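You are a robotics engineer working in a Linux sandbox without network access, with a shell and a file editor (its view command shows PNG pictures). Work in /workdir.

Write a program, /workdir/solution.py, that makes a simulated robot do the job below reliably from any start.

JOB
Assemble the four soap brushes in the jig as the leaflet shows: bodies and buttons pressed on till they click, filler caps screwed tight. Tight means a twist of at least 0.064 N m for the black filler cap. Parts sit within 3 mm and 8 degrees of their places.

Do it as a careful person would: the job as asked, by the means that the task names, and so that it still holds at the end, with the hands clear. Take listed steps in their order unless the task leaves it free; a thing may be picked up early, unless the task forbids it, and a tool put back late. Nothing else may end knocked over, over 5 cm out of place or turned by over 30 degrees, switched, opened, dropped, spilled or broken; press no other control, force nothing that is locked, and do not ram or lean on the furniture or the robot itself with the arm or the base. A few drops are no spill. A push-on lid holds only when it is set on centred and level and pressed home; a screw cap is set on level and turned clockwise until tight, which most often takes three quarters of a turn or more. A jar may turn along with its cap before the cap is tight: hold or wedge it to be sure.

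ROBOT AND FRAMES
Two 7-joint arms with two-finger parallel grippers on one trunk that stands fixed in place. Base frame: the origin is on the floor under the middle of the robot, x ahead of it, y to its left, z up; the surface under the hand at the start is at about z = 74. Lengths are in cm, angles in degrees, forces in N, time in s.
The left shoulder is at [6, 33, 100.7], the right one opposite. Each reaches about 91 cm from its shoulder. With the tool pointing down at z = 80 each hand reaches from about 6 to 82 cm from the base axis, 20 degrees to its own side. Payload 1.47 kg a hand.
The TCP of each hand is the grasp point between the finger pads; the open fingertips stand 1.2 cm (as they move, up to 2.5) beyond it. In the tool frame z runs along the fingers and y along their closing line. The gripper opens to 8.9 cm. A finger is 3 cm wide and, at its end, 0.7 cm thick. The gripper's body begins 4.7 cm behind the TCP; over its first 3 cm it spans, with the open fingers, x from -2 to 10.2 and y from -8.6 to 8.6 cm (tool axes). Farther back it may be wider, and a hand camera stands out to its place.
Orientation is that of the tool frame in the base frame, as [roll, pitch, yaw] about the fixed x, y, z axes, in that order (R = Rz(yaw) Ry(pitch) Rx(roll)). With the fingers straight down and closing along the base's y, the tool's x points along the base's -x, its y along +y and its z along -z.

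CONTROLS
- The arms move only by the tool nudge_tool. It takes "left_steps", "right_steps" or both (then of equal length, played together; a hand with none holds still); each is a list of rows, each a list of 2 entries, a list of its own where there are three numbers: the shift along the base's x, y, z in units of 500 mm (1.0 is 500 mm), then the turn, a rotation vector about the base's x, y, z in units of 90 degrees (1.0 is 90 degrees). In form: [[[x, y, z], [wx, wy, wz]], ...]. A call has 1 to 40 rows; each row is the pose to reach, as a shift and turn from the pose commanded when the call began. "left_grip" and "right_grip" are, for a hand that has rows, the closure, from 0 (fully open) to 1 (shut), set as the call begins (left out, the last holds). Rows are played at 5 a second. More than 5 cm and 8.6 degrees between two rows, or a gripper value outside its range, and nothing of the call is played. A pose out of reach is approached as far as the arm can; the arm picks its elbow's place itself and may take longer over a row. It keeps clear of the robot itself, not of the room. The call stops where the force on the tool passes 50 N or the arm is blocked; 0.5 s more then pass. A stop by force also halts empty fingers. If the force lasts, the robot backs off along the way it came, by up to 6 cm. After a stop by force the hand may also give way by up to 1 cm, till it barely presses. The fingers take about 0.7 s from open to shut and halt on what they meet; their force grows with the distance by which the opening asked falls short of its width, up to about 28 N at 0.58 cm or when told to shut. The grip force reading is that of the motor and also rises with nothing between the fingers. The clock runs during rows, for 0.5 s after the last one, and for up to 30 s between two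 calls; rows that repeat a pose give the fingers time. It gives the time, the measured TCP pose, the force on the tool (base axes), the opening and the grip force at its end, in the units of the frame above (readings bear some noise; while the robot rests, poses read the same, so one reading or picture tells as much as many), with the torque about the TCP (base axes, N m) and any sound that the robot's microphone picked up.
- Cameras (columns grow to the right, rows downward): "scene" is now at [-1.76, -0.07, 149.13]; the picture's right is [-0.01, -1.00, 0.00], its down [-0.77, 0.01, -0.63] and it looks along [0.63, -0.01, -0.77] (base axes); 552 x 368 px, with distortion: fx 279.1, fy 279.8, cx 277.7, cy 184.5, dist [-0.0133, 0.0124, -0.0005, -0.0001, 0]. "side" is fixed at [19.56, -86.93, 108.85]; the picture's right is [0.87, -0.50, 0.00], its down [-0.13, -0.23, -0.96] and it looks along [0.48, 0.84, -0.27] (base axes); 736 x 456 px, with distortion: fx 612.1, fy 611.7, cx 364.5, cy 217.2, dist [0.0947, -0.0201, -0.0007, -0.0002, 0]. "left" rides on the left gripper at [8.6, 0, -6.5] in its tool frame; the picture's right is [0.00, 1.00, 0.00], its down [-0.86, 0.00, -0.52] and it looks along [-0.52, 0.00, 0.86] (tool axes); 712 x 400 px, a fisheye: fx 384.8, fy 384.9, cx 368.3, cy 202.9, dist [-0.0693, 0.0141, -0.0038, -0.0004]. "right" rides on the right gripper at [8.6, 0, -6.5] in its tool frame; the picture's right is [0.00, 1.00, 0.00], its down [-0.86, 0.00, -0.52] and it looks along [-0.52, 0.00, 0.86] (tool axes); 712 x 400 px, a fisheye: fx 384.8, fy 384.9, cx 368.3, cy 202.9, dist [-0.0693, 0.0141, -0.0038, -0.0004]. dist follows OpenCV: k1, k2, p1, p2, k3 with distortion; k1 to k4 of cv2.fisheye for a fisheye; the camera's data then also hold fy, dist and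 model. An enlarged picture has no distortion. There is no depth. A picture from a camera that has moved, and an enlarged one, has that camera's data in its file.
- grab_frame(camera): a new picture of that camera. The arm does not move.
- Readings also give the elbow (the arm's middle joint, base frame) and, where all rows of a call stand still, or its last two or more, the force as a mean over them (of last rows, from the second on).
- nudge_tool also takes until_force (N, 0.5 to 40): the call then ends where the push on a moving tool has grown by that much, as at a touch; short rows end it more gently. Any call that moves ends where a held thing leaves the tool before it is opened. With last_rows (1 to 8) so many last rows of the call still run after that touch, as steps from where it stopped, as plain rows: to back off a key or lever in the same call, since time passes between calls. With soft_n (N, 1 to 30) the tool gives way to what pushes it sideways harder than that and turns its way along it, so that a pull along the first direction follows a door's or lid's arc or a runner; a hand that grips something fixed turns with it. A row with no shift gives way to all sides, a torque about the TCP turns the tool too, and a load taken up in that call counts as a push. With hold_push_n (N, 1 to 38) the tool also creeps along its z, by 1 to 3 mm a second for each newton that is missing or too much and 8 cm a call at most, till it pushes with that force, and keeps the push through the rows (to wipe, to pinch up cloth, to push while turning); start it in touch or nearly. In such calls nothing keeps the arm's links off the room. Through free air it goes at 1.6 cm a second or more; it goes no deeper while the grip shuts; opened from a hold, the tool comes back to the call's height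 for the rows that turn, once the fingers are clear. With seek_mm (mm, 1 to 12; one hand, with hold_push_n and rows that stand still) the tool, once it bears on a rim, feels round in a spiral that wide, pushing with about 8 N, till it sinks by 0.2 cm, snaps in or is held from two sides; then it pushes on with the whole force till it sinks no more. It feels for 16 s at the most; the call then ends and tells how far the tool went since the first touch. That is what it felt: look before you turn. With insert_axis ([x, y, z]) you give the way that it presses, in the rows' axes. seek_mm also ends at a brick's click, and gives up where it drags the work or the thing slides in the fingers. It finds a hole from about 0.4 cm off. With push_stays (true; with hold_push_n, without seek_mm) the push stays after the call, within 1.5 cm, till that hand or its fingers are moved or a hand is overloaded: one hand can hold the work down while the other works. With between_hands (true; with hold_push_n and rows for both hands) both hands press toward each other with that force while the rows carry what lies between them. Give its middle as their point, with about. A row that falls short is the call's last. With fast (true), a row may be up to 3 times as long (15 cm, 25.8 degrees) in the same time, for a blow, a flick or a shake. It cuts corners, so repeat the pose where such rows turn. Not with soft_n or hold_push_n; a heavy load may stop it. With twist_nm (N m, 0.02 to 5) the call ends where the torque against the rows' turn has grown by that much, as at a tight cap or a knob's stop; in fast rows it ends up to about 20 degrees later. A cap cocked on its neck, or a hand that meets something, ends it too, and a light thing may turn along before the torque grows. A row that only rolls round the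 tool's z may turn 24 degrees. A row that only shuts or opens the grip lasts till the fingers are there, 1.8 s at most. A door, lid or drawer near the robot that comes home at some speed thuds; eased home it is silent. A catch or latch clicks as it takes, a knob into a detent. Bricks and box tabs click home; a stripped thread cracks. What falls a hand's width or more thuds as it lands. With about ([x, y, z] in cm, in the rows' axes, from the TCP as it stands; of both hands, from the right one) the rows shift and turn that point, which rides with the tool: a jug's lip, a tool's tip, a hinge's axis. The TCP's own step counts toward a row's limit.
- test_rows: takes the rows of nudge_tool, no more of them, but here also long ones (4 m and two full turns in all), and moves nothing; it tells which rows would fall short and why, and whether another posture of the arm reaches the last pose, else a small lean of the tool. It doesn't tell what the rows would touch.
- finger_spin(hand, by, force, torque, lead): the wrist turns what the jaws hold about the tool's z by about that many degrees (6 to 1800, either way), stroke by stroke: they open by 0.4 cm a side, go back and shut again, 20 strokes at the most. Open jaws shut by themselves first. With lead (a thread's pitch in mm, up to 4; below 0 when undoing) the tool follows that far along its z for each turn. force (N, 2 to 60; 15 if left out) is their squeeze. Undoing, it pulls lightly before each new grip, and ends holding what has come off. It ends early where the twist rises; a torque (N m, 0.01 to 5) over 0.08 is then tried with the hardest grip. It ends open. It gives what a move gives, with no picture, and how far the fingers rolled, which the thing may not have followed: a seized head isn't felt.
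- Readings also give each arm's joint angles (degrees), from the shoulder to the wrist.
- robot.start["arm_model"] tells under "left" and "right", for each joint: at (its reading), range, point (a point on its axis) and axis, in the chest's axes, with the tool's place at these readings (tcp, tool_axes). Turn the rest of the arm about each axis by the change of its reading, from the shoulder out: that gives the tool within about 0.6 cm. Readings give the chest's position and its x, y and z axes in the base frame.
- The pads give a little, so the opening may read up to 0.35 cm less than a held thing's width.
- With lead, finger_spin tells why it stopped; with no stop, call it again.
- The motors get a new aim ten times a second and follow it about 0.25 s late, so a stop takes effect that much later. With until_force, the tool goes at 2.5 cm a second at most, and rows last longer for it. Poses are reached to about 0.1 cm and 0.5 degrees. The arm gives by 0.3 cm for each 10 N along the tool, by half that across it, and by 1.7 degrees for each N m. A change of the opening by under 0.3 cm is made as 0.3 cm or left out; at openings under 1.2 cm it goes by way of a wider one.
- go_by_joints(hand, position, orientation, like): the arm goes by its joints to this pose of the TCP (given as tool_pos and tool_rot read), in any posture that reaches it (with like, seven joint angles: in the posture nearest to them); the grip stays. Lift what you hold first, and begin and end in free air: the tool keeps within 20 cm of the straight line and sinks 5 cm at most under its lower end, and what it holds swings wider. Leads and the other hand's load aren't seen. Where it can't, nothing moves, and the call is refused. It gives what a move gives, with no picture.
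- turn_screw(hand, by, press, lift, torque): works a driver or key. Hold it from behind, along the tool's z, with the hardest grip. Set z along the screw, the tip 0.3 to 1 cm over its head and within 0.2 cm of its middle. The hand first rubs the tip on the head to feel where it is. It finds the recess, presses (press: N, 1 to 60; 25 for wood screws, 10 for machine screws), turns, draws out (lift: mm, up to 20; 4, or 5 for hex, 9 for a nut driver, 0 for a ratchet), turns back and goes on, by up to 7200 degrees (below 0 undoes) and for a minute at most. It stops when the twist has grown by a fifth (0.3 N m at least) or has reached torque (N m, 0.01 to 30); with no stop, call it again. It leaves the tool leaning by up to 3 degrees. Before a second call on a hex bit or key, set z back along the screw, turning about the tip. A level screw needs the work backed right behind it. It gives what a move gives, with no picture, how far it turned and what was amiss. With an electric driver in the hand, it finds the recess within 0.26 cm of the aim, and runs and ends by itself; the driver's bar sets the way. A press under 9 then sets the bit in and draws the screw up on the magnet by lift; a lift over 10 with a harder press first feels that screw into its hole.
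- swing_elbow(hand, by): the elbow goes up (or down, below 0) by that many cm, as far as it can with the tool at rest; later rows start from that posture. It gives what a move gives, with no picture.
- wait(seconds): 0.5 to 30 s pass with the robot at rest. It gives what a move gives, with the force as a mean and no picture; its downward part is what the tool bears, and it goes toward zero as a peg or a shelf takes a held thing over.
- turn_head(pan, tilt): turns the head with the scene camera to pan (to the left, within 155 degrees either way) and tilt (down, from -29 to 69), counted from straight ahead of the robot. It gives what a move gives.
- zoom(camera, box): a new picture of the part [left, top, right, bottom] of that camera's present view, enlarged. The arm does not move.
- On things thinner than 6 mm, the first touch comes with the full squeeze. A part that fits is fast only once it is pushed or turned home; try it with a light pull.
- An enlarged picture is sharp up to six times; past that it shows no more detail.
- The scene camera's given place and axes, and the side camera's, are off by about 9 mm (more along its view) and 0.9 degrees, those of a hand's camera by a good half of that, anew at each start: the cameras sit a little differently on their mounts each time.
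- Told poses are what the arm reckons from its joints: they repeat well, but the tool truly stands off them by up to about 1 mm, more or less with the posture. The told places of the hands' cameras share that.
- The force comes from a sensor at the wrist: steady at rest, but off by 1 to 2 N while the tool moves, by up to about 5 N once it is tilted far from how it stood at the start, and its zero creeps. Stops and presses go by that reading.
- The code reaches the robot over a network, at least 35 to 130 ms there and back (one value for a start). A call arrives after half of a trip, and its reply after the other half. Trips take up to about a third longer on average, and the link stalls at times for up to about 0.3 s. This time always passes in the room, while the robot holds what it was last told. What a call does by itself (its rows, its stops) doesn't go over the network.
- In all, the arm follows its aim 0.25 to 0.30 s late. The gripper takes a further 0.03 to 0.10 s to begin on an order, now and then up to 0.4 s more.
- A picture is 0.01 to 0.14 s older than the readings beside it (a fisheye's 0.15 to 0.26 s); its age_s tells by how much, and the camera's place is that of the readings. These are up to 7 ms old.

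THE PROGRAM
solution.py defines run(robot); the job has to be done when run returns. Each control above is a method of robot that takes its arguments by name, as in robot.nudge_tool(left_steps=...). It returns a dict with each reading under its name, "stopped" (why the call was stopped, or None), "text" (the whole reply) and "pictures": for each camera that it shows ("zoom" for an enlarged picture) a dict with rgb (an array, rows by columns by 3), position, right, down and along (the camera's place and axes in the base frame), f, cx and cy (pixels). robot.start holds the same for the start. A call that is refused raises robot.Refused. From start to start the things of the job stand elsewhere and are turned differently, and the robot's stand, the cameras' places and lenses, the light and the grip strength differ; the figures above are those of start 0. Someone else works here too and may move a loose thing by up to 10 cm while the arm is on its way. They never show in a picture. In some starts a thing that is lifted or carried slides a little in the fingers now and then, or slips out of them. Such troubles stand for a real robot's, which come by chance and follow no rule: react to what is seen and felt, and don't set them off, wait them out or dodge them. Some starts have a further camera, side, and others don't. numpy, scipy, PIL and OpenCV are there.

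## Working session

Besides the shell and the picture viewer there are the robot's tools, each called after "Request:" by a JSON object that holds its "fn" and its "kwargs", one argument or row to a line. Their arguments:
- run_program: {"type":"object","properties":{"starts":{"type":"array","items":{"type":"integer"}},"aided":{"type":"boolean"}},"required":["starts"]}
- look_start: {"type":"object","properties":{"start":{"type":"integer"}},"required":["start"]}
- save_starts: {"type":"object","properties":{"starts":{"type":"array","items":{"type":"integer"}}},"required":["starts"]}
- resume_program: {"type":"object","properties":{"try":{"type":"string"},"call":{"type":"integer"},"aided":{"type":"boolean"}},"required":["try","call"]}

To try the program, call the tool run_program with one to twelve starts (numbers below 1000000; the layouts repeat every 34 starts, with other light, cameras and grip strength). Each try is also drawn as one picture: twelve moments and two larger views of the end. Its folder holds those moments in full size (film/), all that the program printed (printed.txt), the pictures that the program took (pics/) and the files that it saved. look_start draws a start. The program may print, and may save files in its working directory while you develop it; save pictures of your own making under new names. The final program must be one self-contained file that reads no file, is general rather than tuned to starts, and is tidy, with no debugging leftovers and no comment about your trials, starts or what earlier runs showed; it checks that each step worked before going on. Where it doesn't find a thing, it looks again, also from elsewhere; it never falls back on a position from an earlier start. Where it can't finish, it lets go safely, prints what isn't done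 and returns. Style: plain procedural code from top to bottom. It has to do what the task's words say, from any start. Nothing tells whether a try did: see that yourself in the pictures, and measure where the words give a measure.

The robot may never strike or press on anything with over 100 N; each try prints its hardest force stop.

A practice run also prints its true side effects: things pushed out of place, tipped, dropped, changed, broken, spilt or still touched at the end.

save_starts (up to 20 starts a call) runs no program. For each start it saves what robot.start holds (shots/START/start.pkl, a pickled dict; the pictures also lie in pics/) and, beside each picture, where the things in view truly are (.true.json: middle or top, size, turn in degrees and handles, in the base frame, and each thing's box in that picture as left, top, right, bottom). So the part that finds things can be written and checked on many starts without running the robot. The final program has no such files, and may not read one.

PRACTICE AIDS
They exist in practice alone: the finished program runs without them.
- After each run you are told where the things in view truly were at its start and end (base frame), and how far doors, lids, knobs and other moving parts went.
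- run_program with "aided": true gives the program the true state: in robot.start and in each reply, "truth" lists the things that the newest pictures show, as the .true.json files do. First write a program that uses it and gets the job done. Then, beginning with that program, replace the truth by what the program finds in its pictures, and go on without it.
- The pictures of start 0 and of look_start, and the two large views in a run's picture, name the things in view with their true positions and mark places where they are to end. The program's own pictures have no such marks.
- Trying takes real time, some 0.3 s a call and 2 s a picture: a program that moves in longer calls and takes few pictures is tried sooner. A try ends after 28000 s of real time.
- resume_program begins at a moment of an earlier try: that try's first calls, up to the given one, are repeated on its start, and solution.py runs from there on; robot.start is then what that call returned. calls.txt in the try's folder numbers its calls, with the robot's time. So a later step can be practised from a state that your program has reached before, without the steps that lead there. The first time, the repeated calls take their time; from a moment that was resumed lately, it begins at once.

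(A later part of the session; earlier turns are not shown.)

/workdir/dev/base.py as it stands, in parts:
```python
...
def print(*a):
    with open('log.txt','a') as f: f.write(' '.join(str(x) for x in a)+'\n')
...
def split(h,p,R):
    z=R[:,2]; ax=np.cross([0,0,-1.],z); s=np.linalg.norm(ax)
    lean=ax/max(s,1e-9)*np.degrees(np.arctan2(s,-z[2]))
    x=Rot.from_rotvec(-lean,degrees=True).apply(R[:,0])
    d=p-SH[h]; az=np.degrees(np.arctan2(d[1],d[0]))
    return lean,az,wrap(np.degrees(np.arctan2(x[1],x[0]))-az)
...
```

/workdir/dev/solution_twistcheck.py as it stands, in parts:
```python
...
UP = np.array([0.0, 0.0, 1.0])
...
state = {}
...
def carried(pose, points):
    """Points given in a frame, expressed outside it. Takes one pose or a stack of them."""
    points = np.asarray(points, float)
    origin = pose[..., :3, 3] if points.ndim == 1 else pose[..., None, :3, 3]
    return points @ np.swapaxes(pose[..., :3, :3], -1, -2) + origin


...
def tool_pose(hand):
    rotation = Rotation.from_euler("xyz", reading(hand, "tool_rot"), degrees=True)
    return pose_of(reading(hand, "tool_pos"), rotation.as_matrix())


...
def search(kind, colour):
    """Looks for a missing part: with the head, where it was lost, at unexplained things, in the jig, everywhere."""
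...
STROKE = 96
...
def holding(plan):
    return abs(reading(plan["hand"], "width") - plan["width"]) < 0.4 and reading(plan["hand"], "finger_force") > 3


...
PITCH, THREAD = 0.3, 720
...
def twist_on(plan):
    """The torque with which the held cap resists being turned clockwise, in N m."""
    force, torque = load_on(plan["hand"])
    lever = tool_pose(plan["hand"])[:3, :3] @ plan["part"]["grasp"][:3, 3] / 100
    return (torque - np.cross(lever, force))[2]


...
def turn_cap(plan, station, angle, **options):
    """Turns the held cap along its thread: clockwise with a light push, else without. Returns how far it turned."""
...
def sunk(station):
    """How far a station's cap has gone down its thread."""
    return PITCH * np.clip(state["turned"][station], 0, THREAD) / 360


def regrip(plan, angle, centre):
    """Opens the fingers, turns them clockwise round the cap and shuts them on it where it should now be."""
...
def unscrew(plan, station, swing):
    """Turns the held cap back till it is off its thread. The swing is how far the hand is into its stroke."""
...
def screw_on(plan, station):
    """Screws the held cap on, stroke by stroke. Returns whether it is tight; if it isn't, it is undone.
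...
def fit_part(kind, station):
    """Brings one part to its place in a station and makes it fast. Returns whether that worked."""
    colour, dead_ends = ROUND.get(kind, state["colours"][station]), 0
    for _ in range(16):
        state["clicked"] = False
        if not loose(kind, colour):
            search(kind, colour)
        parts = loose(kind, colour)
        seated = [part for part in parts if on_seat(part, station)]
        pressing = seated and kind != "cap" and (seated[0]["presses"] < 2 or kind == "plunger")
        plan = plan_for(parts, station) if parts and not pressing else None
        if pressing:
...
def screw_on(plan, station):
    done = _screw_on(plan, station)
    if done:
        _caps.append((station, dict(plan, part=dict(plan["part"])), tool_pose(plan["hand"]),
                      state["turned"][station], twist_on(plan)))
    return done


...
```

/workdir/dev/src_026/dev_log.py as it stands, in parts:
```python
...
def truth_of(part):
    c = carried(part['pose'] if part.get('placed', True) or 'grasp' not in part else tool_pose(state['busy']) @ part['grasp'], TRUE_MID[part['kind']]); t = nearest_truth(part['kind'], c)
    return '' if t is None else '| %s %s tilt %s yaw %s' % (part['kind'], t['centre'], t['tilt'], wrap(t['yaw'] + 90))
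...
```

```bash
cd /workdir && cp dev/solution_final_030.py solution.py && md5sum solution.py && for d in runs/032_start*; do echo "== $d"; cat $d/printed.txt; done
```

```text
375aadf7f9b1ada8feba397147fb83ba  solution.py
== runs/032_start239
JOB OVER at 1607.0
CAP 0 held True job: 724 deg 0.262 Nm | recheck: 0.5:0.25 1.5:0.30 2.5:0.29 3.5:0.30 4.5:0.31
CAP 1 held True job: 723 deg 0.187 Nm | recheck: 0.6:0.20 1.8:0.25 2.9:0.25 3.7:0.23 4.8:0.24 6.0:0.21 6.6:0.21 8.0:0.11 8.8:0.13 9.9:0.17 10.6:0.17 11.8:0.19 12.4:0.20 13.7:0.21 14.7:0.21 15.5:0.24
CAP 2 held True job: 724 deg 0.292 Nm | recheck: 0.7:0.16 1.8:0.13 3.0:0.19 3.7:0.21 4.9:0.23 5.5:0.23 6.6:0.27 7.6:0.29 8.6:0.31
CAP 3 held True job: 724 deg 0.242 Nm | recheck: 0.6:0.23 1.2:0.29 2.2:0.30 3.2:0.29 4.2:0.31
== runs/032_start240
JOB OVER at 1624.2
CAP 0 held True job: 724 deg 0.291 Nm | recheck: 0.8:0.13 1.3:0.30 2.2:0.30 3.3:0.27 4.4:0.29 5.4:0.29 6.5:0.29 7.6:0.28 8.2:0.29 9.2:0.30 10.2:0.29 11.2:0.29 12.2:0.27 13.2:0.26 14.3:0.25 15.3:0.24
CAP 1 held True job: 722 deg 0.181 Nm | recheck: 0.7:0.19 1.7:0.25 2.4:0.28 3.3:0.30
CAP 2 held True job: 724 deg 0.169 Nm | recheck: 0.7:0.17 1.7:0.17 2.8:0.17 3.4:0.17 4.6:0.18 5.8:0.18 6.5:0.17 7.7:0.14 8.5:0.17 9.5:0.17 10.3:0.20 11.0:0.22 12.1:0.25 13.1:0.27 14.1:0.28 15.0:0.30
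CAP 3 held True job: 722 deg 0.173 Nm | recheck: 0.6:0.19 1.3:0.25 2.3:0.28 3.3:0.29 4.4:0.28 5.4:0.27 6.4:0.28 7.4:0.26 8.5:0.24 9.5:0.24 10.7:0.22 11.5:0.22 12.6:0.21 13.2:0.19 14.3:0.18 15.5:0.17
== runs/032_start241
JOB OVER at 1856.2
CAP 0 held True job: 722 deg 0.181 Nm | recheck: 0.6:0.28 1.6:0.27 2.7:0.28 3.7:0.28 4.7:0.28 5.7:0.26 6.7:0.26 7.8:0.23 8.7:0.23 9.8:0.22 10.9:0.20 11.6:0.19 12.7:0.18 13.7:0.17 14.7:0.18 15.4:0.18
CAP 1 held True job: 720 deg 0.218 Nm | recheck: 0.8:0.12 1.6:0.25 2.5:0.25 3.6:0.27 4.3:0.27 5.3:0.28 6.3:0.28 7.4:0.28 8.4:0.28 9.4:0.28 10.4:0.26 11.5:0.24 12.5:0.23 13.4:0.24 14.5:0.22 15.6:0.20
CAP 2 held True job: 721 deg 0.190 Nm | recheck: 0.5:0.27 1.3:0.27 2.3:0.27 3.4:0.27 4.2:0.36
CAP 3 held True job: 723 deg 0.219 Nm | recheck: 0.6:0.24 1.5:0.27 2.5:0.27 3.3:0.27 4.4:0.25 5.4:0.27 6.5:0.24 7.7:0.21 8.7:0.21 9.8:0.20 10.8:0.17 12.0:0.22 12.7:0.20 13.8:0.19 14.9:0.17 15.7:0.20
== runs/032_start244
JOB OVER at 1627.4
CAP 0 held True job: 721 deg 0.184 Nm | recheck: 0.6:0.21 1.9:0.20 2.5:0.20 3.6:0.19 4.3:0.20 5.5:0.18 6.5:0.18 7.5:0.17 8.6:0.19 9.3:0.19 10.3:0.18 11.0:0.18 12.3:0.15 13.0:0.18 14.1:0.22 15.1:0.25
CAP 1 held True job: 722 deg 0.170 Nm | recheck: 0.3:0.09 1.5:0.16 2.3:0.18 3.3:0.16 4.4:0.15 5.5:0.15 6.1:0.15 7.3:0.20 8.2:0.22 9.1:0.24 10.3:0.26 11.0:0.29 12.0:0.31
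CAP 2 held True job: 723 deg 0.290 Nm | recheck: 0.5:0.13 1.6:0.16 2.3:0.18 3.3:0.23 4.4:0.26 5.2:0.28 6.2:0.30
CAP 3 held True job: 721 deg 0.261 Nm | recheck: 0.8:0.14 1.3:0.29 2.2:0.31
== runs/032_start247
JOB OVER at 1563.2
CAP 0 held True job: 723 deg 0.290 Nm | recheck: 0.7:0.14 1.7:0.17 2.7:0.15 3.8:0.17 4.6:0.20 5.7:0.25 6.4:0.27 7.3:0.29 8.3:0.28 9.4:0.30 10.4:0.28 11.4:0.29 12.4:0.28 13.4:0.29 14.4:0.29 15.4:0.29
CAP 1 held True job: 723 deg 0.280 Nm | recheck: 0.7:0.27 1.3:0.28 2.3:0.29 3.2:0.29 4.2:0.30 5.3:0.30 6.2:0.30 7.2:0.29 7.9:0.29 8.9:0.29 9.9:0.28 10.9:0.25 12.0:0.25 13.0:0.24 13.8:0.24 14.9:0.21
CAP 2 held True job: 723 deg 0.220 Nm | recheck: 0.7:0.16 1.4:0.17 2.6:0.18 3.6:0.18 4.6:0.18 5.6:0.19 6.2:0.19 7.5:0.17 8.5:0.17 9.5:0.17 10.4:0.21 11.5:0.23 12.2:0.26 13.2:0.28 14.1:0.30
CAP 3 held True job: 723 deg 0.310 Nm | recheck: 0.6:0.23 1.3:0.28 2.2:0.30 3.2:0.31
== runs/032_start250
JOB OVER at 1801.0
CAP 0 held True job: 723 deg 0.292 Nm | recheck: 0.5:0.21 1.5:0.25 2.5:0.29 3.4:0.29 4.3:0.28 5.4:0.26 6.4:0.29 7.4:0.29 8.4:0.29 9.4:0.29 10.5:0.30
CAP 1 held True job: 723 deg 0.259 Nm | recheck: 0.6:0.18 1.9:0.20 2.5:0.20 3.8:0.18 5.0:0.17 5.7:0.17 6.8:0.20 7.5:0.21 8.5:0.23 9.5:0.27 10.7:0.26 11.5:0.30 12.5:0.29 13.6:0.30 14.9:0.29 15.7:0.30
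CAP 2 held True job: 722 deg 0.173 Nm | recheck: 0.6:0.21 1.6:0.22 2.7:0.20 3.8:0.20 4.7:0.19 5.9:0.13 6.8:0.17 7.5:0.15 8.7:0.21 9.4:0.20 10.5:0.22 11.5:0.21 12.6:0.20 13.3:0.23 14.5:0.22 15.5:0.21
CAP 3 held True job: 734 deg 0.181 Nm | recheck: 0.5:0.17 1.5:0.12 2.3:0.15 3.4:0.17 4.5:0.18 5.2:0.20 6.5:0.19 7.4:0.18 8.1:0.20 9.3:0.21 10.3:0.22 11.3:0.22 12.1:0.23 12.9:0.26 14.1:0.25 14.9:0.24
== runs/032_start254
JOB OVER at 1464.2
CAP 0 held True job: 711 deg 0.172 Nm | recheck: 0.8:0.08 1.7:0.08 2.6:0.09 3.7:0.10 4.5:0.12 5.7:0.09 6.5:0.09 7.6:0.09 8.4:0.08 9.5:0.10 10.2:0.12 11.5:0.14 12.2:0.15 13.3:0.15 14.4:0.15 15.4:0.16
CAP 1 held True job: 723 deg 0.191 Nm | recheck: 0.6:0.16 1.6:0.18 2.6:0.18 3.6:0.19 4.5:0.19 5.7:0.19 6.3:0.19 7.2:0.20 8.4:0.18 9.6:0.17 10.5:0.16 11.5:0.20 12.4:0.22 13.5:0.26 14.3:0.25 15.3:0.27
CAP 2 held True job: 724 deg 0.281 Nm | recheck: 0.6:0.18 1.4:0.30
CAP 3 held True job: 722 deg 0.242 Nm | recheck: 0.4:0.20 1.4:0.30 2.1:0.28 3.1:0.30
== runs/032_start265
JOB OVER at 1721.8
CAP 0 held True job: 723 deg 0.301 Nm | recheck: 0.6:0.14 1.8:0.15 2.5:0.17 3.7:0.22 4.4:0.24 5.2:0.26 6.2:0.29 7.2:0.30
CAP 1 held True job: 722 deg 0.244 Nm | recheck: 0.5:0.26 1.3:0.20 2.2:0.20 2.9:0.21 4.0:0.23 5.3:0.19 6.1:0.20 7.0:0.20 8.3:0.22 9.2:0.19 10.1:0.18 10.8:0.19 12.2:0.22 13.0:0.20 14.1:0.19 14.9:0.20
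CAP 2 held True job: 734 deg 0.160 Nm | recheck: 0.6:0.05 1.2:0.14 2.5:0.17 3.2:0.18 4.4:0.22 5.1:0.15 6.1:0.16 7.2:0.14 8.1:0.18 9.0:0.20 10.0:0.24 10.9:0.25 11.9:0.26 12.7:0.28 13.6:0.25 14.7:0.27
CAP 3 held True job: 726 deg 0.201 Nm | recheck: 0.7:0.16 1.5:0.17 2.5:0.20 3.4:0.17 4.1:0.15 5.4:0.18 6.2:0.17 7.5:0.19 8.2:0.18 9.1:0.22 9.9:0.25 11.0:0.27 12.1:0.28 13.0:0.30 14.1:0.29 14.9:0.30
== runs/032_start275
JOB OVER at 1820.8
CAP 0 held True job: 720 deg 0.194 Nm | recheck: 0.7:0.16 1.3:0.22 2.4:0.22 3.5:0.21 4.4:0.18 5.5:0.18 6.2:0.18 7.3:0.17 8.0:0.18 9.2:0.16 9.8:0.17 10.9:0.18 11.9:0.17 13.0:0.16 13.7:0.18 14.8:0.16
CAP 1 held True job: 724 deg 0.245 Nm | recheck: 0.8:0.15 1.2:0.26 2.2:0.26 3.5:0.29 4.5:0.26 5.6:0.25 6.6:0.24 7.5:0.24 8.4:0.22 9.5:0.22 10.5:0.22 11.6:0.19 12.3:0.18 13.6:0.19 14.5:0.18 15.6:0.18
CAP 2 held True job: 721 deg 0.294 Nm | recheck: 0.8:0.08 1.5:0.28 2.5:0.30 3.6:0.32
CAP 3 held True job: 722 deg 0.263 Nm | recheck: 0.9:0.25 1.3:0.30
== runs/032_start299
JOB OVER at 1618.0
CAP 0 held True job: 721 deg 0.189 Nm | recheck: 0.6:0.20 1.6:0.17 2.7:0.18 3.7:0.19 4.7:0.21 5.3:0.23 6.4:0.26 7.2:0.26 8.4:0.27 9.4:0.31
CAP 1 held True job: 722 deg 0.279 Nm | recheck: 0.6:0.22 1.1:0.28 1.9:0.30
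CAP 2 held True job: 722 deg 0.202 Nm | recheck: 0.7:0.21 1.9:0.30
CAP 3 held True job: 716 deg 0.162 Nm | recheck: 0.8:0.10 1.6:0.11 2.7:0.11 3.4:0.11 4.5:0.11 5.1:0.21 6.2:0.21 7.0:0.24 8.2:0.21 9.1:0.18 10.2:0.19 11.3:0.18 12.0:0.17 13.2:0.19 14.2:0.18 15.3:0.18
== runs/032_start309
JOB OVER at 1930.5
CAP 0 held True job: 719 deg 0.312 Nm | recheck: 0.6:0.23 1.7:0.27 2.6:0.30 3.5:0.29 4.5:0.31
CAP 1 held True job: 722 deg 0.221 Nm | recheck: 1.0:0.02 1.5:0.24 2.6:0.23 3.8:0.22 4.8:0.22 5.8:0.20 6.8:0.19 8.0:0.18 8.7:0.18 9.8:0.17 11.0:0.18 11.6:0.18 12.7:0.18 13.8:0.18 14.7:0.18 15.8:0.18
CAP 2 held True job: 720 deg 0.340 Nm | recheck: 0.5:0.13 1.3:0.29 2.2:0.32
CAP 3 held True job: 725 deg 0.169 Nm | recheck: 0.6:0.15 1.6:0.18 2.3:0.19 3.4:0.18 4.5:0.15 5.2:0.16 6.4:0.17 7.2:0.14 8.1:0.12 9.3:0.16 10.4:0.17 11.2:0.16 12.4:0.17 13.4:0.17 14.0:0.18 14.9:0.20
== runs/032_start333
JOB OVER at 1624.0
CAP 0 held True job: 721 deg 0.211 Nm | recheck: 0.5:0.23 1.5:0.26 2.4:0.29 3.1:0.31
CAP 1 held True job: 720 deg 0.183 Nm | recheck: 0.6:0.25 1.5:0.24 3.0:0.19 3.6:0.19 5.0:0.21 5.9:0.22 7.0:0.19 7.6:0.19 8.8:0.18 9.9:0.20 11.0:0.14 11.8:0.19 12.4:0.22 13.7:0.12 14.7:0.20 15.5:0.19
CAP 2 held True job: 725 deg 0.264 Nm | recheck: 0.5:0.24 1.3:0.28 2.3:0.28 3.3:0.30 4.3:0.29 5.3:0.28 6.2:0.26 7.3:0.26 8.4:0.26 9.0:0.23 10.1:0.23 11.2:0.19 12.1:0.22 13.0:0.23 14.1:0.21 15.1:0.21
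CAP 3 held True job: 723 deg 0.251 Nm | recheck: 0.8:0.17 1.9:0.17 2.6:0.17 3.9:0.19 4.6:0.16 5.9:0.17 6.6:0.18 7.9:0.16 8.7:0.17 9.7:0.16 10.8:0.15 11.5:0.19 12.8:0.20 13.5:0.20 14.4:0.24 15.4:0.26
```

```bash
cd /workdir && md5sum solution.py && grep -n "log(" src/65_seat.py && grep -n -m12 -i "twist\|TURN" runs/029_start30/printed.txt; sed -n '/^def screw_on/,$p' src/65_seat.py; grep -n -B3 -A3 "^TIGHT" src/*.py; cat dev/build.sh dev/final.sh
```

```text
375aadf7f9b1ada8feba397147fb83ba  solution.py
43:        log("in hand, wider", share, desc(wider[0]), wider[1])
45:    log("in hand", desc(pose), "moved", (pose[:3, 3] - things[0][1][:3, 3]) @ axes, "share", share, versus(part, pose))
51:        log("support", desc(pose), "moved", pose[:3, 3] - things[1][1][:3, 3], "share", share, versus({"kind": below}, pose))
73:            log("  above", truth_of(part))
77:                log("peck", kind, peck, "height", height, "gave way", (tool_pose(hand)[:3, 3] - above[:3, 3])[:2], force)
109:            log("seated?", desc(part["pose"]), "off", part["pose"][:3, 3] - expected[:3, 3], "share", share, versus(part, part["pose"]))
113:    log("NOT SEATED")
140:        log("pressed", hand, force, load_on(hand)[0], "height", height, bottomed or state["clicked"], truth_of(part))
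177:    log("     turn", state["turned"][station], carried(tool_pose(plan["hand"]), plan["part"]["grasp"][:3, 3]) - seat_of(plan["hand"], "cap", station)[:3, 3], load_on(plan["hand"])[0], "twist %.3f" % twist_on(plan))
230:    log("screwed", state["turned"][station], "twist %.3f" % twist_on(plan), holding(plan), truth_of(plan["part"]))
def screw_on(plan, station):
    """Screws the held cap on, stroke by stroke. Returns whether it is tight; if it isn't, it is undone.

    The twist that it takes to run the cap down its thread doesn't count toward its tightness.
    """
    top = carried(tool_pose(plan["hand"]), plan["part"]["grasp"][:3, 3]) + sunk(station) * UP
    swing, careful, twists = 0.0, 0, []
    for _ in range(120):
        turned, twists = state["turned"][station], twists + [twist_on(plan)]
        running = np.clip(np.median(twists[:20]), 0, 0.1) if turned < THREAD + 30 else 0
        tight = holding(plan) and twists[-1] >= TIGHT + running
        if tight or not holding(plan) or turned > 1.5 * THREAD:
            break
        if swing > STROKE - 4:
            regrip(plan, -swing, top - sunk(station) * UP)
            swing = 0.0
        elif careful or abs(turned - THREAD) < 27:
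            swing, careful = swing + turn_cap(plan, station, 2.5), max(careful - 1, 0)
        else:
            swing += turn_cap(plan, station, min(STROKE / 2, STROKE - swing), twist_nm=0.06)
            careful = 9 if state["reply"]["stopped"] else 0
    log("screwed", state["turned"][station], "twist %.3f" % twist_on(plan), holding(plan), truth_of(plan["part"]))
    if tight and state["turned"][station] > 0.85 * THREAD:
        return True
    unscrew(plan, station, swing)
    return False
src/65_seat.py-7-CAUGHT = {"pad": 0.3, "body": 0.25, "plunger": 1.42, "button": 0.45, "cap": 0.72}
src/65_seat.py-8-PECKS = [(0, 0), (0.16, 0), (-0.16, 0), (0, 0.14), (0, -0.14), (0.32, 0), (-0.32, 0)]
src/65_seat.py-9-PITCH, THREAD = 0.3, 720
src/65_seat.py:10:TIGHT = 0.15
src/65_seat.py-11-
src/65_seat.py-12-
src/65_seat.py-13-def support_of(kind, station):
#!/bin/bash
# usage: [RESUME=run/c_x.pkl] [STOP=kindN] [ALL=1] [EXP=file] build.sh
cd /workdir
cat src/[0-9]*.py src/dev_log.py $EXP > solution.py
R=None; [ -n "$RESUME" ] && R="'/workdir/runs/$RESUME'"
echo "RESUME = $R; STOP_AT = '$STOP'; DUMP_ALL = ${ALL:-0}" >> solution.py
python -m py_compile solution.py && python -m pyflakes solution.py 2>/dev/null
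[ -n "$RESUME" ] && python -c "import pickle;print('resume at call',pickle.load(open('/workdir/runs/$RESUME','rb'))[1])"
exit 0
#!/bin/bash
# builds the final solution.py (or $1) from src without the development lines
cd /workdir
OUT=${1:-solution.py}
cat src/[0-9]*.py | grep -Ev '^\s*log\(|# DEV$' > $OUT
python - $OUT <<'P'
import ast,sys,builtins,re
s=open(sys.argv[1]).read(); t=ast.parse(s)
top={n.name for n in t.body if isinstance(n,ast.FunctionDef)}
for n in t.body:
    if isinstance(n,ast.Assign):
        top|={x.id for k in n.targets for x in ast.walk(k) if isinstance(x,ast.Name)}
    if isinstance(n,(ast.Import,ast.ImportFrom)): top|={(a.asname or a.name) for a in n.names}
loads={x.id for x in ast.walk(t) if isinstance(x,ast.Name) and isinstance(x.ctx,ast.Load)}
print('unused top:',sorted(top-loads-{'run'}))
for f in t.body:
    if isinstance(f,ast.FunctionDef):
        st={x.id for x in ast.walk(f) if isinstance(x,ast.Name) and isinstance(x.ctx,ast.Store)}|{a.arg for x in ast.walk(f) if isinstance(x,ast.arguments) for a in x.args+x.kwonlyargs+[y for y in (x.vararg,x.kwarg) if y]}|{x.name for x in ast.walk(f) if isinstance(x,ast.FunctionDef) and x is not f}
        ld={x.id for x in ast.walk(f) if isinstance(x,ast.Name) and isinstance(x.ctx,ast.Load)}
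        if st-ld-{'_'}: print('unused in',f.name,st-ld-{'_'})
        if ld-st-top-set(dir(builtins)): print('UNDEFINED in',f.name,ld-st-top-set(dir(builtins)))
L=s.split('\n'); print(len(L),'lines; long:',[(i+1,len(l)) for i,l in enumerate(L) if len(l)>120])
P
```

```bash
cd /workdir && cat > dev/twistcurve.py <<'EOF'
import glob,re,sys,numpy as np,cv2
caps=[]
for f in sorted(sum([glob.glob('runs/%s_*/printed.txt'%r) for r in sys.argv[1:]],[])):
    cur=[]
    for l in open(f):
        m=re.search(r'\s{4}turn (\S+) \[(.*?)\] \[(.*?)\] twist (\S+)',l)
        if m: cur.append([float(m[1]),float(m[4])]+[float(v) for v in m[3].replace(',',' ').split()])
        elif 'screwed' in l:
            if cur: caps.append((f,np.array(cur)))
            cur=[]
print(len(caps))
A=np.vstack([c for f,c in caps])
for lo,hi in [(0,100),(100,400),(400,600),(600,680),(680,695),(695,700),(700,705),(705,710),(710,714),(714,717),(717,719),(719,721),(721,724),(724,760)]:
    s=A[(A[:,0]>=lo)&(A[:,0]<hi)]
    if len(s): print(lo,hi,len(s),np.percentile(s[:,1],[5,25,50,75,95]).round(3))
fin=np.array([c[-1,0] for f,c in caps]); print('final',np.sort(fin).round(0))
for f,c in caps:
    if c[-1,0]<717: print(f,' '.join('%.0f:%.2f(%.0f,%.0f,%.0f)'%tuple(r) for r in c[-12:]))
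print()
for f,c in caps[:8]: print(f,' '.join('%.0f:%.2f'%tuple(r[:2]) for r in c[-13:]))
EOF
python dev/twistcurve.py 029 027 025 024
```

```text
0Traceback (most recent call last):
  File "/workdir/dev/twistcurve.py", line 12, in <module>
    A=np.vstack([c for f,c in caps])
    return _nx.concatenate(arrs, 0, dtype=dtype, casting=casting)
           ~~~~~~~~~~~~~~~^^^^^^^^^^^^^^^^^^^^^^^^^^^^^^^^^^^^^^^
ValueError: need at least one array to concatenate
```

```bash
cd /workdir && grep -n -m4 " turn " runs/029_start30/printed.txt; grep -n -m2 "screwed" runs/029_start30/printed.txt; wc -l runs/029_start30/printed.txt; grep -n -A10 "^def log" src/dev_log.py; grep -l " turn " runs/*/printed.txt | cut -d/ -f2 | cut -d_ -f1 | uniq -c
```

```text
0 runs/029_start30/printed.txt
6:def log(*a):
7-    with open('log.txt', 'a') as f:
8-        f.write('%6.1f #%d ' % (state['reply'].get('clock', 0), Spy.calls) + ' '.join(('%.2f' % x) if isinstance(x, (float, np.floating)) else str(x) for x in a) + '\n')
9-def packed(view):
10-    v = {k: x for k, x in view.items() if not k.startswith('features')}; w = state['white'][v['camera']]
11-    v['image'] = cv2.imencode('.png', np.uint8(np.clip(np.rint(v['image'] / w), 0, 255)))[1]; v['white'] = w
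12-    return v
13-def dump(name, **kw):
14-    state['n'] = state.get('n', 0) + 1
15-    kw['views'] = [packed(v) for v in kw.get('views', [])]
16-    kw['state'] = {k: state[k] for k in ('bench', 'jig', 'parts', 'mount_error', 'white', 'aim', 'colours') if k in state}
      1 002
      1 028
```

```bash
cd /workdir && grep -m3 " turn " runs/029_start30/log.txt; sed -i 's#printed.txt#log.txt#' dev/twistcurve.py && python dev/twistcurve.py 029 027 025 024
```

```text
1076.6 #705      turn 47.50 [0.28 0.06 0.47] [ 0.31 -0.47  4.  ] twist 0.021
1078.9 #706      turn 95.80 [ 0.27 -0.01  0.44] [-2.21 -0.55  3.9 ] twist 0.033
1088.5 #711      turn 143.60 [0.23 0.05 0.38] [-0.28 -0.81  2.1 ] twist 0.012
184
0 100 408 [-0.072  0.     0.01   0.023  0.067]
100 400 1471 [-0.061 -0.008  0.01   0.025  0.07 ]
400 600 1006 [-0.063 -0.005  0.01   0.023  0.064]
600 680 485 [-0.075 -0.002  0.01   0.024  0.053]
680 695 12 [-0.041 -0.031 -0.011  0.003  0.021]
695 700 14 [-0.049 -0.031 -0.006  0.01   0.054]
700 705 138 [-0.076 -0.051 -0.005  0.06   0.082]
705 710 333 [-0.08   0.039  0.079  0.09   0.107]
710 714 270 [0.037 0.09  0.1   0.111 0.13 ]
714 717 225 [0.07  0.109 0.119 0.123 0.146]
717 719 131 [0.03 0.11 0.12 0.13 0.16]
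719 721 147 [0.052 0.11  0.12  0.131 0.22 ]
721 724 199 [0.072 0.131 0.201 0.256 0.3  ]
724 760 98 [-0.068  0.002  0.054  0.14   0.23 ]
final [701. 708. 712. 716. 718. 719. 719. 720. 720. 721. 721. 721. 721. 721.
 721. 721. 721. 721. 721. 721. 721. 721. 721. 721. 721. 721. 721. 721.
 721. 721. 721. 721. 721. 721. 721. 721. 721. 722. 722. 722. 722. 722.
 722. 722. 722. 722. 722. 722. 722. 722. 722. 722. 722. 722. 722. 722.
 722. 722. 722. 722. 722. 722. 722. 722. 722. 722. 722. 722. 722. 722.
 722. 722. 722. 722. 722. 722. 722. 722. 722. 722. 722. 722. 722. 722.
 722. 722. 722. 722. 723. 723. 723. 723. 723. 723. 723. 723. 723. 723.
 723. 723. 723. 723. 723. 723. 723. 723. 723. 723. 723. 723. 723. 723.
 723. 723. 723. 723. 723. 723. 723. 723. 723. 723. 723. 723. 723. 723.
 723. 723. 723. 723. 723. 723. 723. 724. 724. 724. 724. 724. 724. 724.
 724. 724. 724. 724. 724. 724. 724. 724. 724. 724. 724. 724. 724. 724.
 724. 724. 724. 724. 724. 724. 724. 724. 724. 724. 724. 724. 725. 725.
 725. 725. 725. 725. 727. 731. 732. 734. 735. 735. 736. 767. 772. 773.
 774. 818.]
runs/025_start155/log.txt 520:0.10(1,-1,3) 567:0.12(-1,-0,3) 577:0.10(-2,-1,4) 625:0.04(-1,-2,2) 673:0.03(-1,-1,3) 702:0.10(0,-1,1) 704:0.17(1,-2,0) 706:0.21(0,-2,2) 709:0.20(1,-2,2) 711:0.23(-2,-3,4) 714:0.22(1,-0,3) 716:0.28(0,-1,3)
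runs/027_start67/log.txt 384:0.01(-0,-1,3) 432:0.02(-1,-0,2) 480:0.01(0,1,3) 528:-0.00(-0,-0,2) 576:-0.00(1,1,3) 624:0.02(0,-0,3) 672:0.02(1,0,3) 703:-0.02(0,0,-0) 705:0.07(0,0,2) 707:0.13(0,-0,2) 710:0.13(0,-0,3) 712:0.18(1,0,2)
runs/027_start95/log.txt 599:-0.02(-0,0,2) 602:0.01(0,0,2) 604:0.02(-0,0,4) 607:0.05(0,0,3) 609:0.05(0,-0,3) 612:0.05(1,-0,3) 614:0.02(1,0,3) 617:0.04(0,0,3) 665:0.02(0,1,4) 670:0.01(-0,0,4) 699:0.01(-0,0,1) 701:0.16(1,-0,2)
runs/029_start105/log.txt 362:0.01(0,-1,3) 384:-0.09(1,-2,3) 432:0.10(2,0,1) 480:-0.10(2,-1,1) 528:0.08(2,0,2) 575:-0.10(2,-2,1) 624:0.10(2,0,1) 671:-0.04(3,-1,1) 701:0.11(2,0,0) 703:0.17(1,-0,1) 706:0.19(2,-0,2) 708:0.21(-1,-1,3)

runs/024_start102/log.txt 517:-0.01 519:-0.01 567:-0.06 575:-0.07 623:-0.02 671:-0.03 709:-0.06 711:0.05 713:0.09 716:0.07 718:0.09 721:0.07 723:0.22
runs/024_start102/log.txt 432:0.05 480:0.08 528:0.03 576:0.07 624:0.04 672:0.04 708:0.01 710:0.15 713:0.15 715:0.17 717:0.18 720:0.17 722:0.31
runs/024_start102/log.txt 528:0.03 575:0.03 623:0.02 671:0.02 702:-0.02 704:0.09 707:0.09 709:0.11 712:0.11 714:0.13 717:0.14 719:0.14 722:0.24
runs/024_start102/log.txt 432:0.01 480:0.03 528:0.01 576:0.02 624:0.02 673:0.03 707:-0.09 709:0.07 712:0.09 714:0.10 717:0.11 719:0.11 722:0.17
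runs/024_start104/log.txt 528:0.00 576:0.03 624:-0.02 672:0.01 703:-0.02 706:0.06 708:0.07 711:0.10 713:0.11 716:0.12 718:0.12 720:0.12 723:0.25
runs/024_start104/log.txt 336:0.02 384:0.04 432:0.03 480:0.07 528:0.02 576:0.05 624:0.02 671:0.06 714:0.00 716:0.11 718:0.14 721:0.14 724:0.22
runs/024_start104/log.txt 528:0.01 576:0.02 624:0.02 672:0.04 706:-0.05 708:0.08 710:0.10 713:0.11 715:0.12 718:0.14 720:0.13 723:0.14 725:0.31
runs/024_start104/log.txt 480:0.01 528:0.02 576:0.02 624:0.02 671:0.02 707:-0.03 709:0.09 712:0.10 714:0.11 717:0.13 719:0.13 722:0.13 724:0.31
```

```bash
cd /workdir && cp -r src dev/src_030 && python - <<'EOF'
p='src/65_seat.py'
s=open(p).read()
s=s.replace("TIGHT = 0.15\n","STIFF, FIRM = 0.15, 0.25\n")
i=s.index("def screw_on(")
s=s[:i]+'''def screw_on(plan, station):
    """Screws the held cap on, stroke by stroke. Returns whether it is tight; if it isn't, it is undone.

    The twist that it takes to run the cap down its thread doesn't count toward its tightness. It is tight once
    it resists firmly, or stiffly over several steps. A cap that is stiff early in its thread is not forced.
    """
    top = carried(tool_pose(plan["hand"]), plan["part"]["grasp"][:3, 3]) + sunk(station) * UP
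    swing, careful, stiff_steps, twists = 0.0, 0, 0, []
    for _ in range(160):
        turned, twists = state["turned"][station], twists + [twist_on(plan)]
        running = np.clip(np.median(twists[:20]), 0, 0.1) if turned < THREAD + 30 else 0
        if holding(plan) and twists[-1] >= STIFF + running:
            careful, stiff_steps = 9, stiff_steps + 1
            if turned < 0.85 * THREAD:
                break
            if twists[-1] >= FIRM + running or stiff_steps >= 8:
                log("screwed", state["turned"][station], "twist %.3f" % twist_on(plan), stiff_steps, truth_of(plan["part"]))
                return True
        if not holding(plan) or turned > 1.5 * THREAD:
            break
        if swing > STROKE - 4:
            regrip(plan, -swing, top - sunk(station) * UP)
            swing = 0.0
        elif careful or abs(turned - THREAD) < 27:
            swing, careful = swing + turn_cap(plan, station, 2.5), max(careful - 1, 0)
        else:
            swing += turn_cap(plan, station, min(STROKE / 2, STROKE - swing), twist_nm=0.06)
            careful = 9 if state["reply"]["stopped"] else 0
    log("not screwed", state["turned"][station], "twist %.3f" % twist_on(plan), holding(plan), truth_of(plan["part"]))
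    unscrew(plan, station, swing)
    return False
'''
open(p,'w').write(s)
EOF
grep -n "TIGHT" src/*.py; dev/final.sh dev/solution_final_033.py; diff dev/solution_final_030.py dev/solution_final_033.py
sed -n '/^_job, _screw_on/,$p' dev/solution_twistcheck.py > dev/twistcheck_tail.py
python - <<'EOF'
t=open('/workdir/dev/twistcheck_tail.py').read()
t=t.replace('''    if done:
''','''    if not done:
        print("NOT SCREWED", station, state["turned"][station], holding(plan))
    if done:
''').replace("range(16)","range(8)")
t+='''

_command, _lose = command, lose


def command(name, **arguments):
    reply = _command(name, **arguments)
    heard = reply["text"].partition("heard:")[2].split("\\n")[0]
    if heard and "snap" not in heard:
        print("HEARD", reply["clock"], heard[:80])
    return reply


def lose(plan):
    print("LOST", plan["part"]["kind"], state["reply"]["clock"])
    return _lose(plan)
'''
open('/workdir/solution.py','w').write(open('/workdir/dev/solution_final_033.py').read()+"\n\n"+t)
EOF
python -m py_compile solution.py && echo "TEMP twist-check build in place; clean one is dev/solution_final_033.py"
```

```text
unused top: []
1970 lines; long: []
1669c1669
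< TIGHT = 0.15
---
> STIFF, FIRM = 0.15, 0.25
1858c1858,1859
<     The twist that it takes to run the cap down its thread doesn't count toward its tightness.
---
>     The twist that it takes to run the cap down its thread doesn't count toward its tightness. It is tight once
>     it resists firmly, or stiffly over several steps. A cap that is stiff early in its thread is not forced.
1861,1862c1862,1863
<     swing, careful, twists = 0.0, 0, []
<     for _ in range(120):
---
>     swing, careful, stiff_steps, twists = 0.0, 0, 0, []
>     for _ in range(160):
1865,1866c1866,1872
<         tight = holding(plan) and twists[-1] >= TIGHT + running
<         if tight or not holding(plan) or turned > 1.5 * THREAD:
---
>         if holding(plan) and twists[-1] >= STIFF + running:
>             careful, stiff_steps = 9, stiff_steps + 1
>             if turned < 0.85 * THREAD:
>                 break
>             if twists[-1] >= FIRM + running or stiff_steps >= 8:
>                 return True
>         if not holding(plan) or turned > 1.5 * THREAD:
1876,1877d1881
<     if tight and state["turned"][station] > 0.85 * THREAD:
<         return True
TEMP twist-check build in place; clean one is dev/solution_final_033.py
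```

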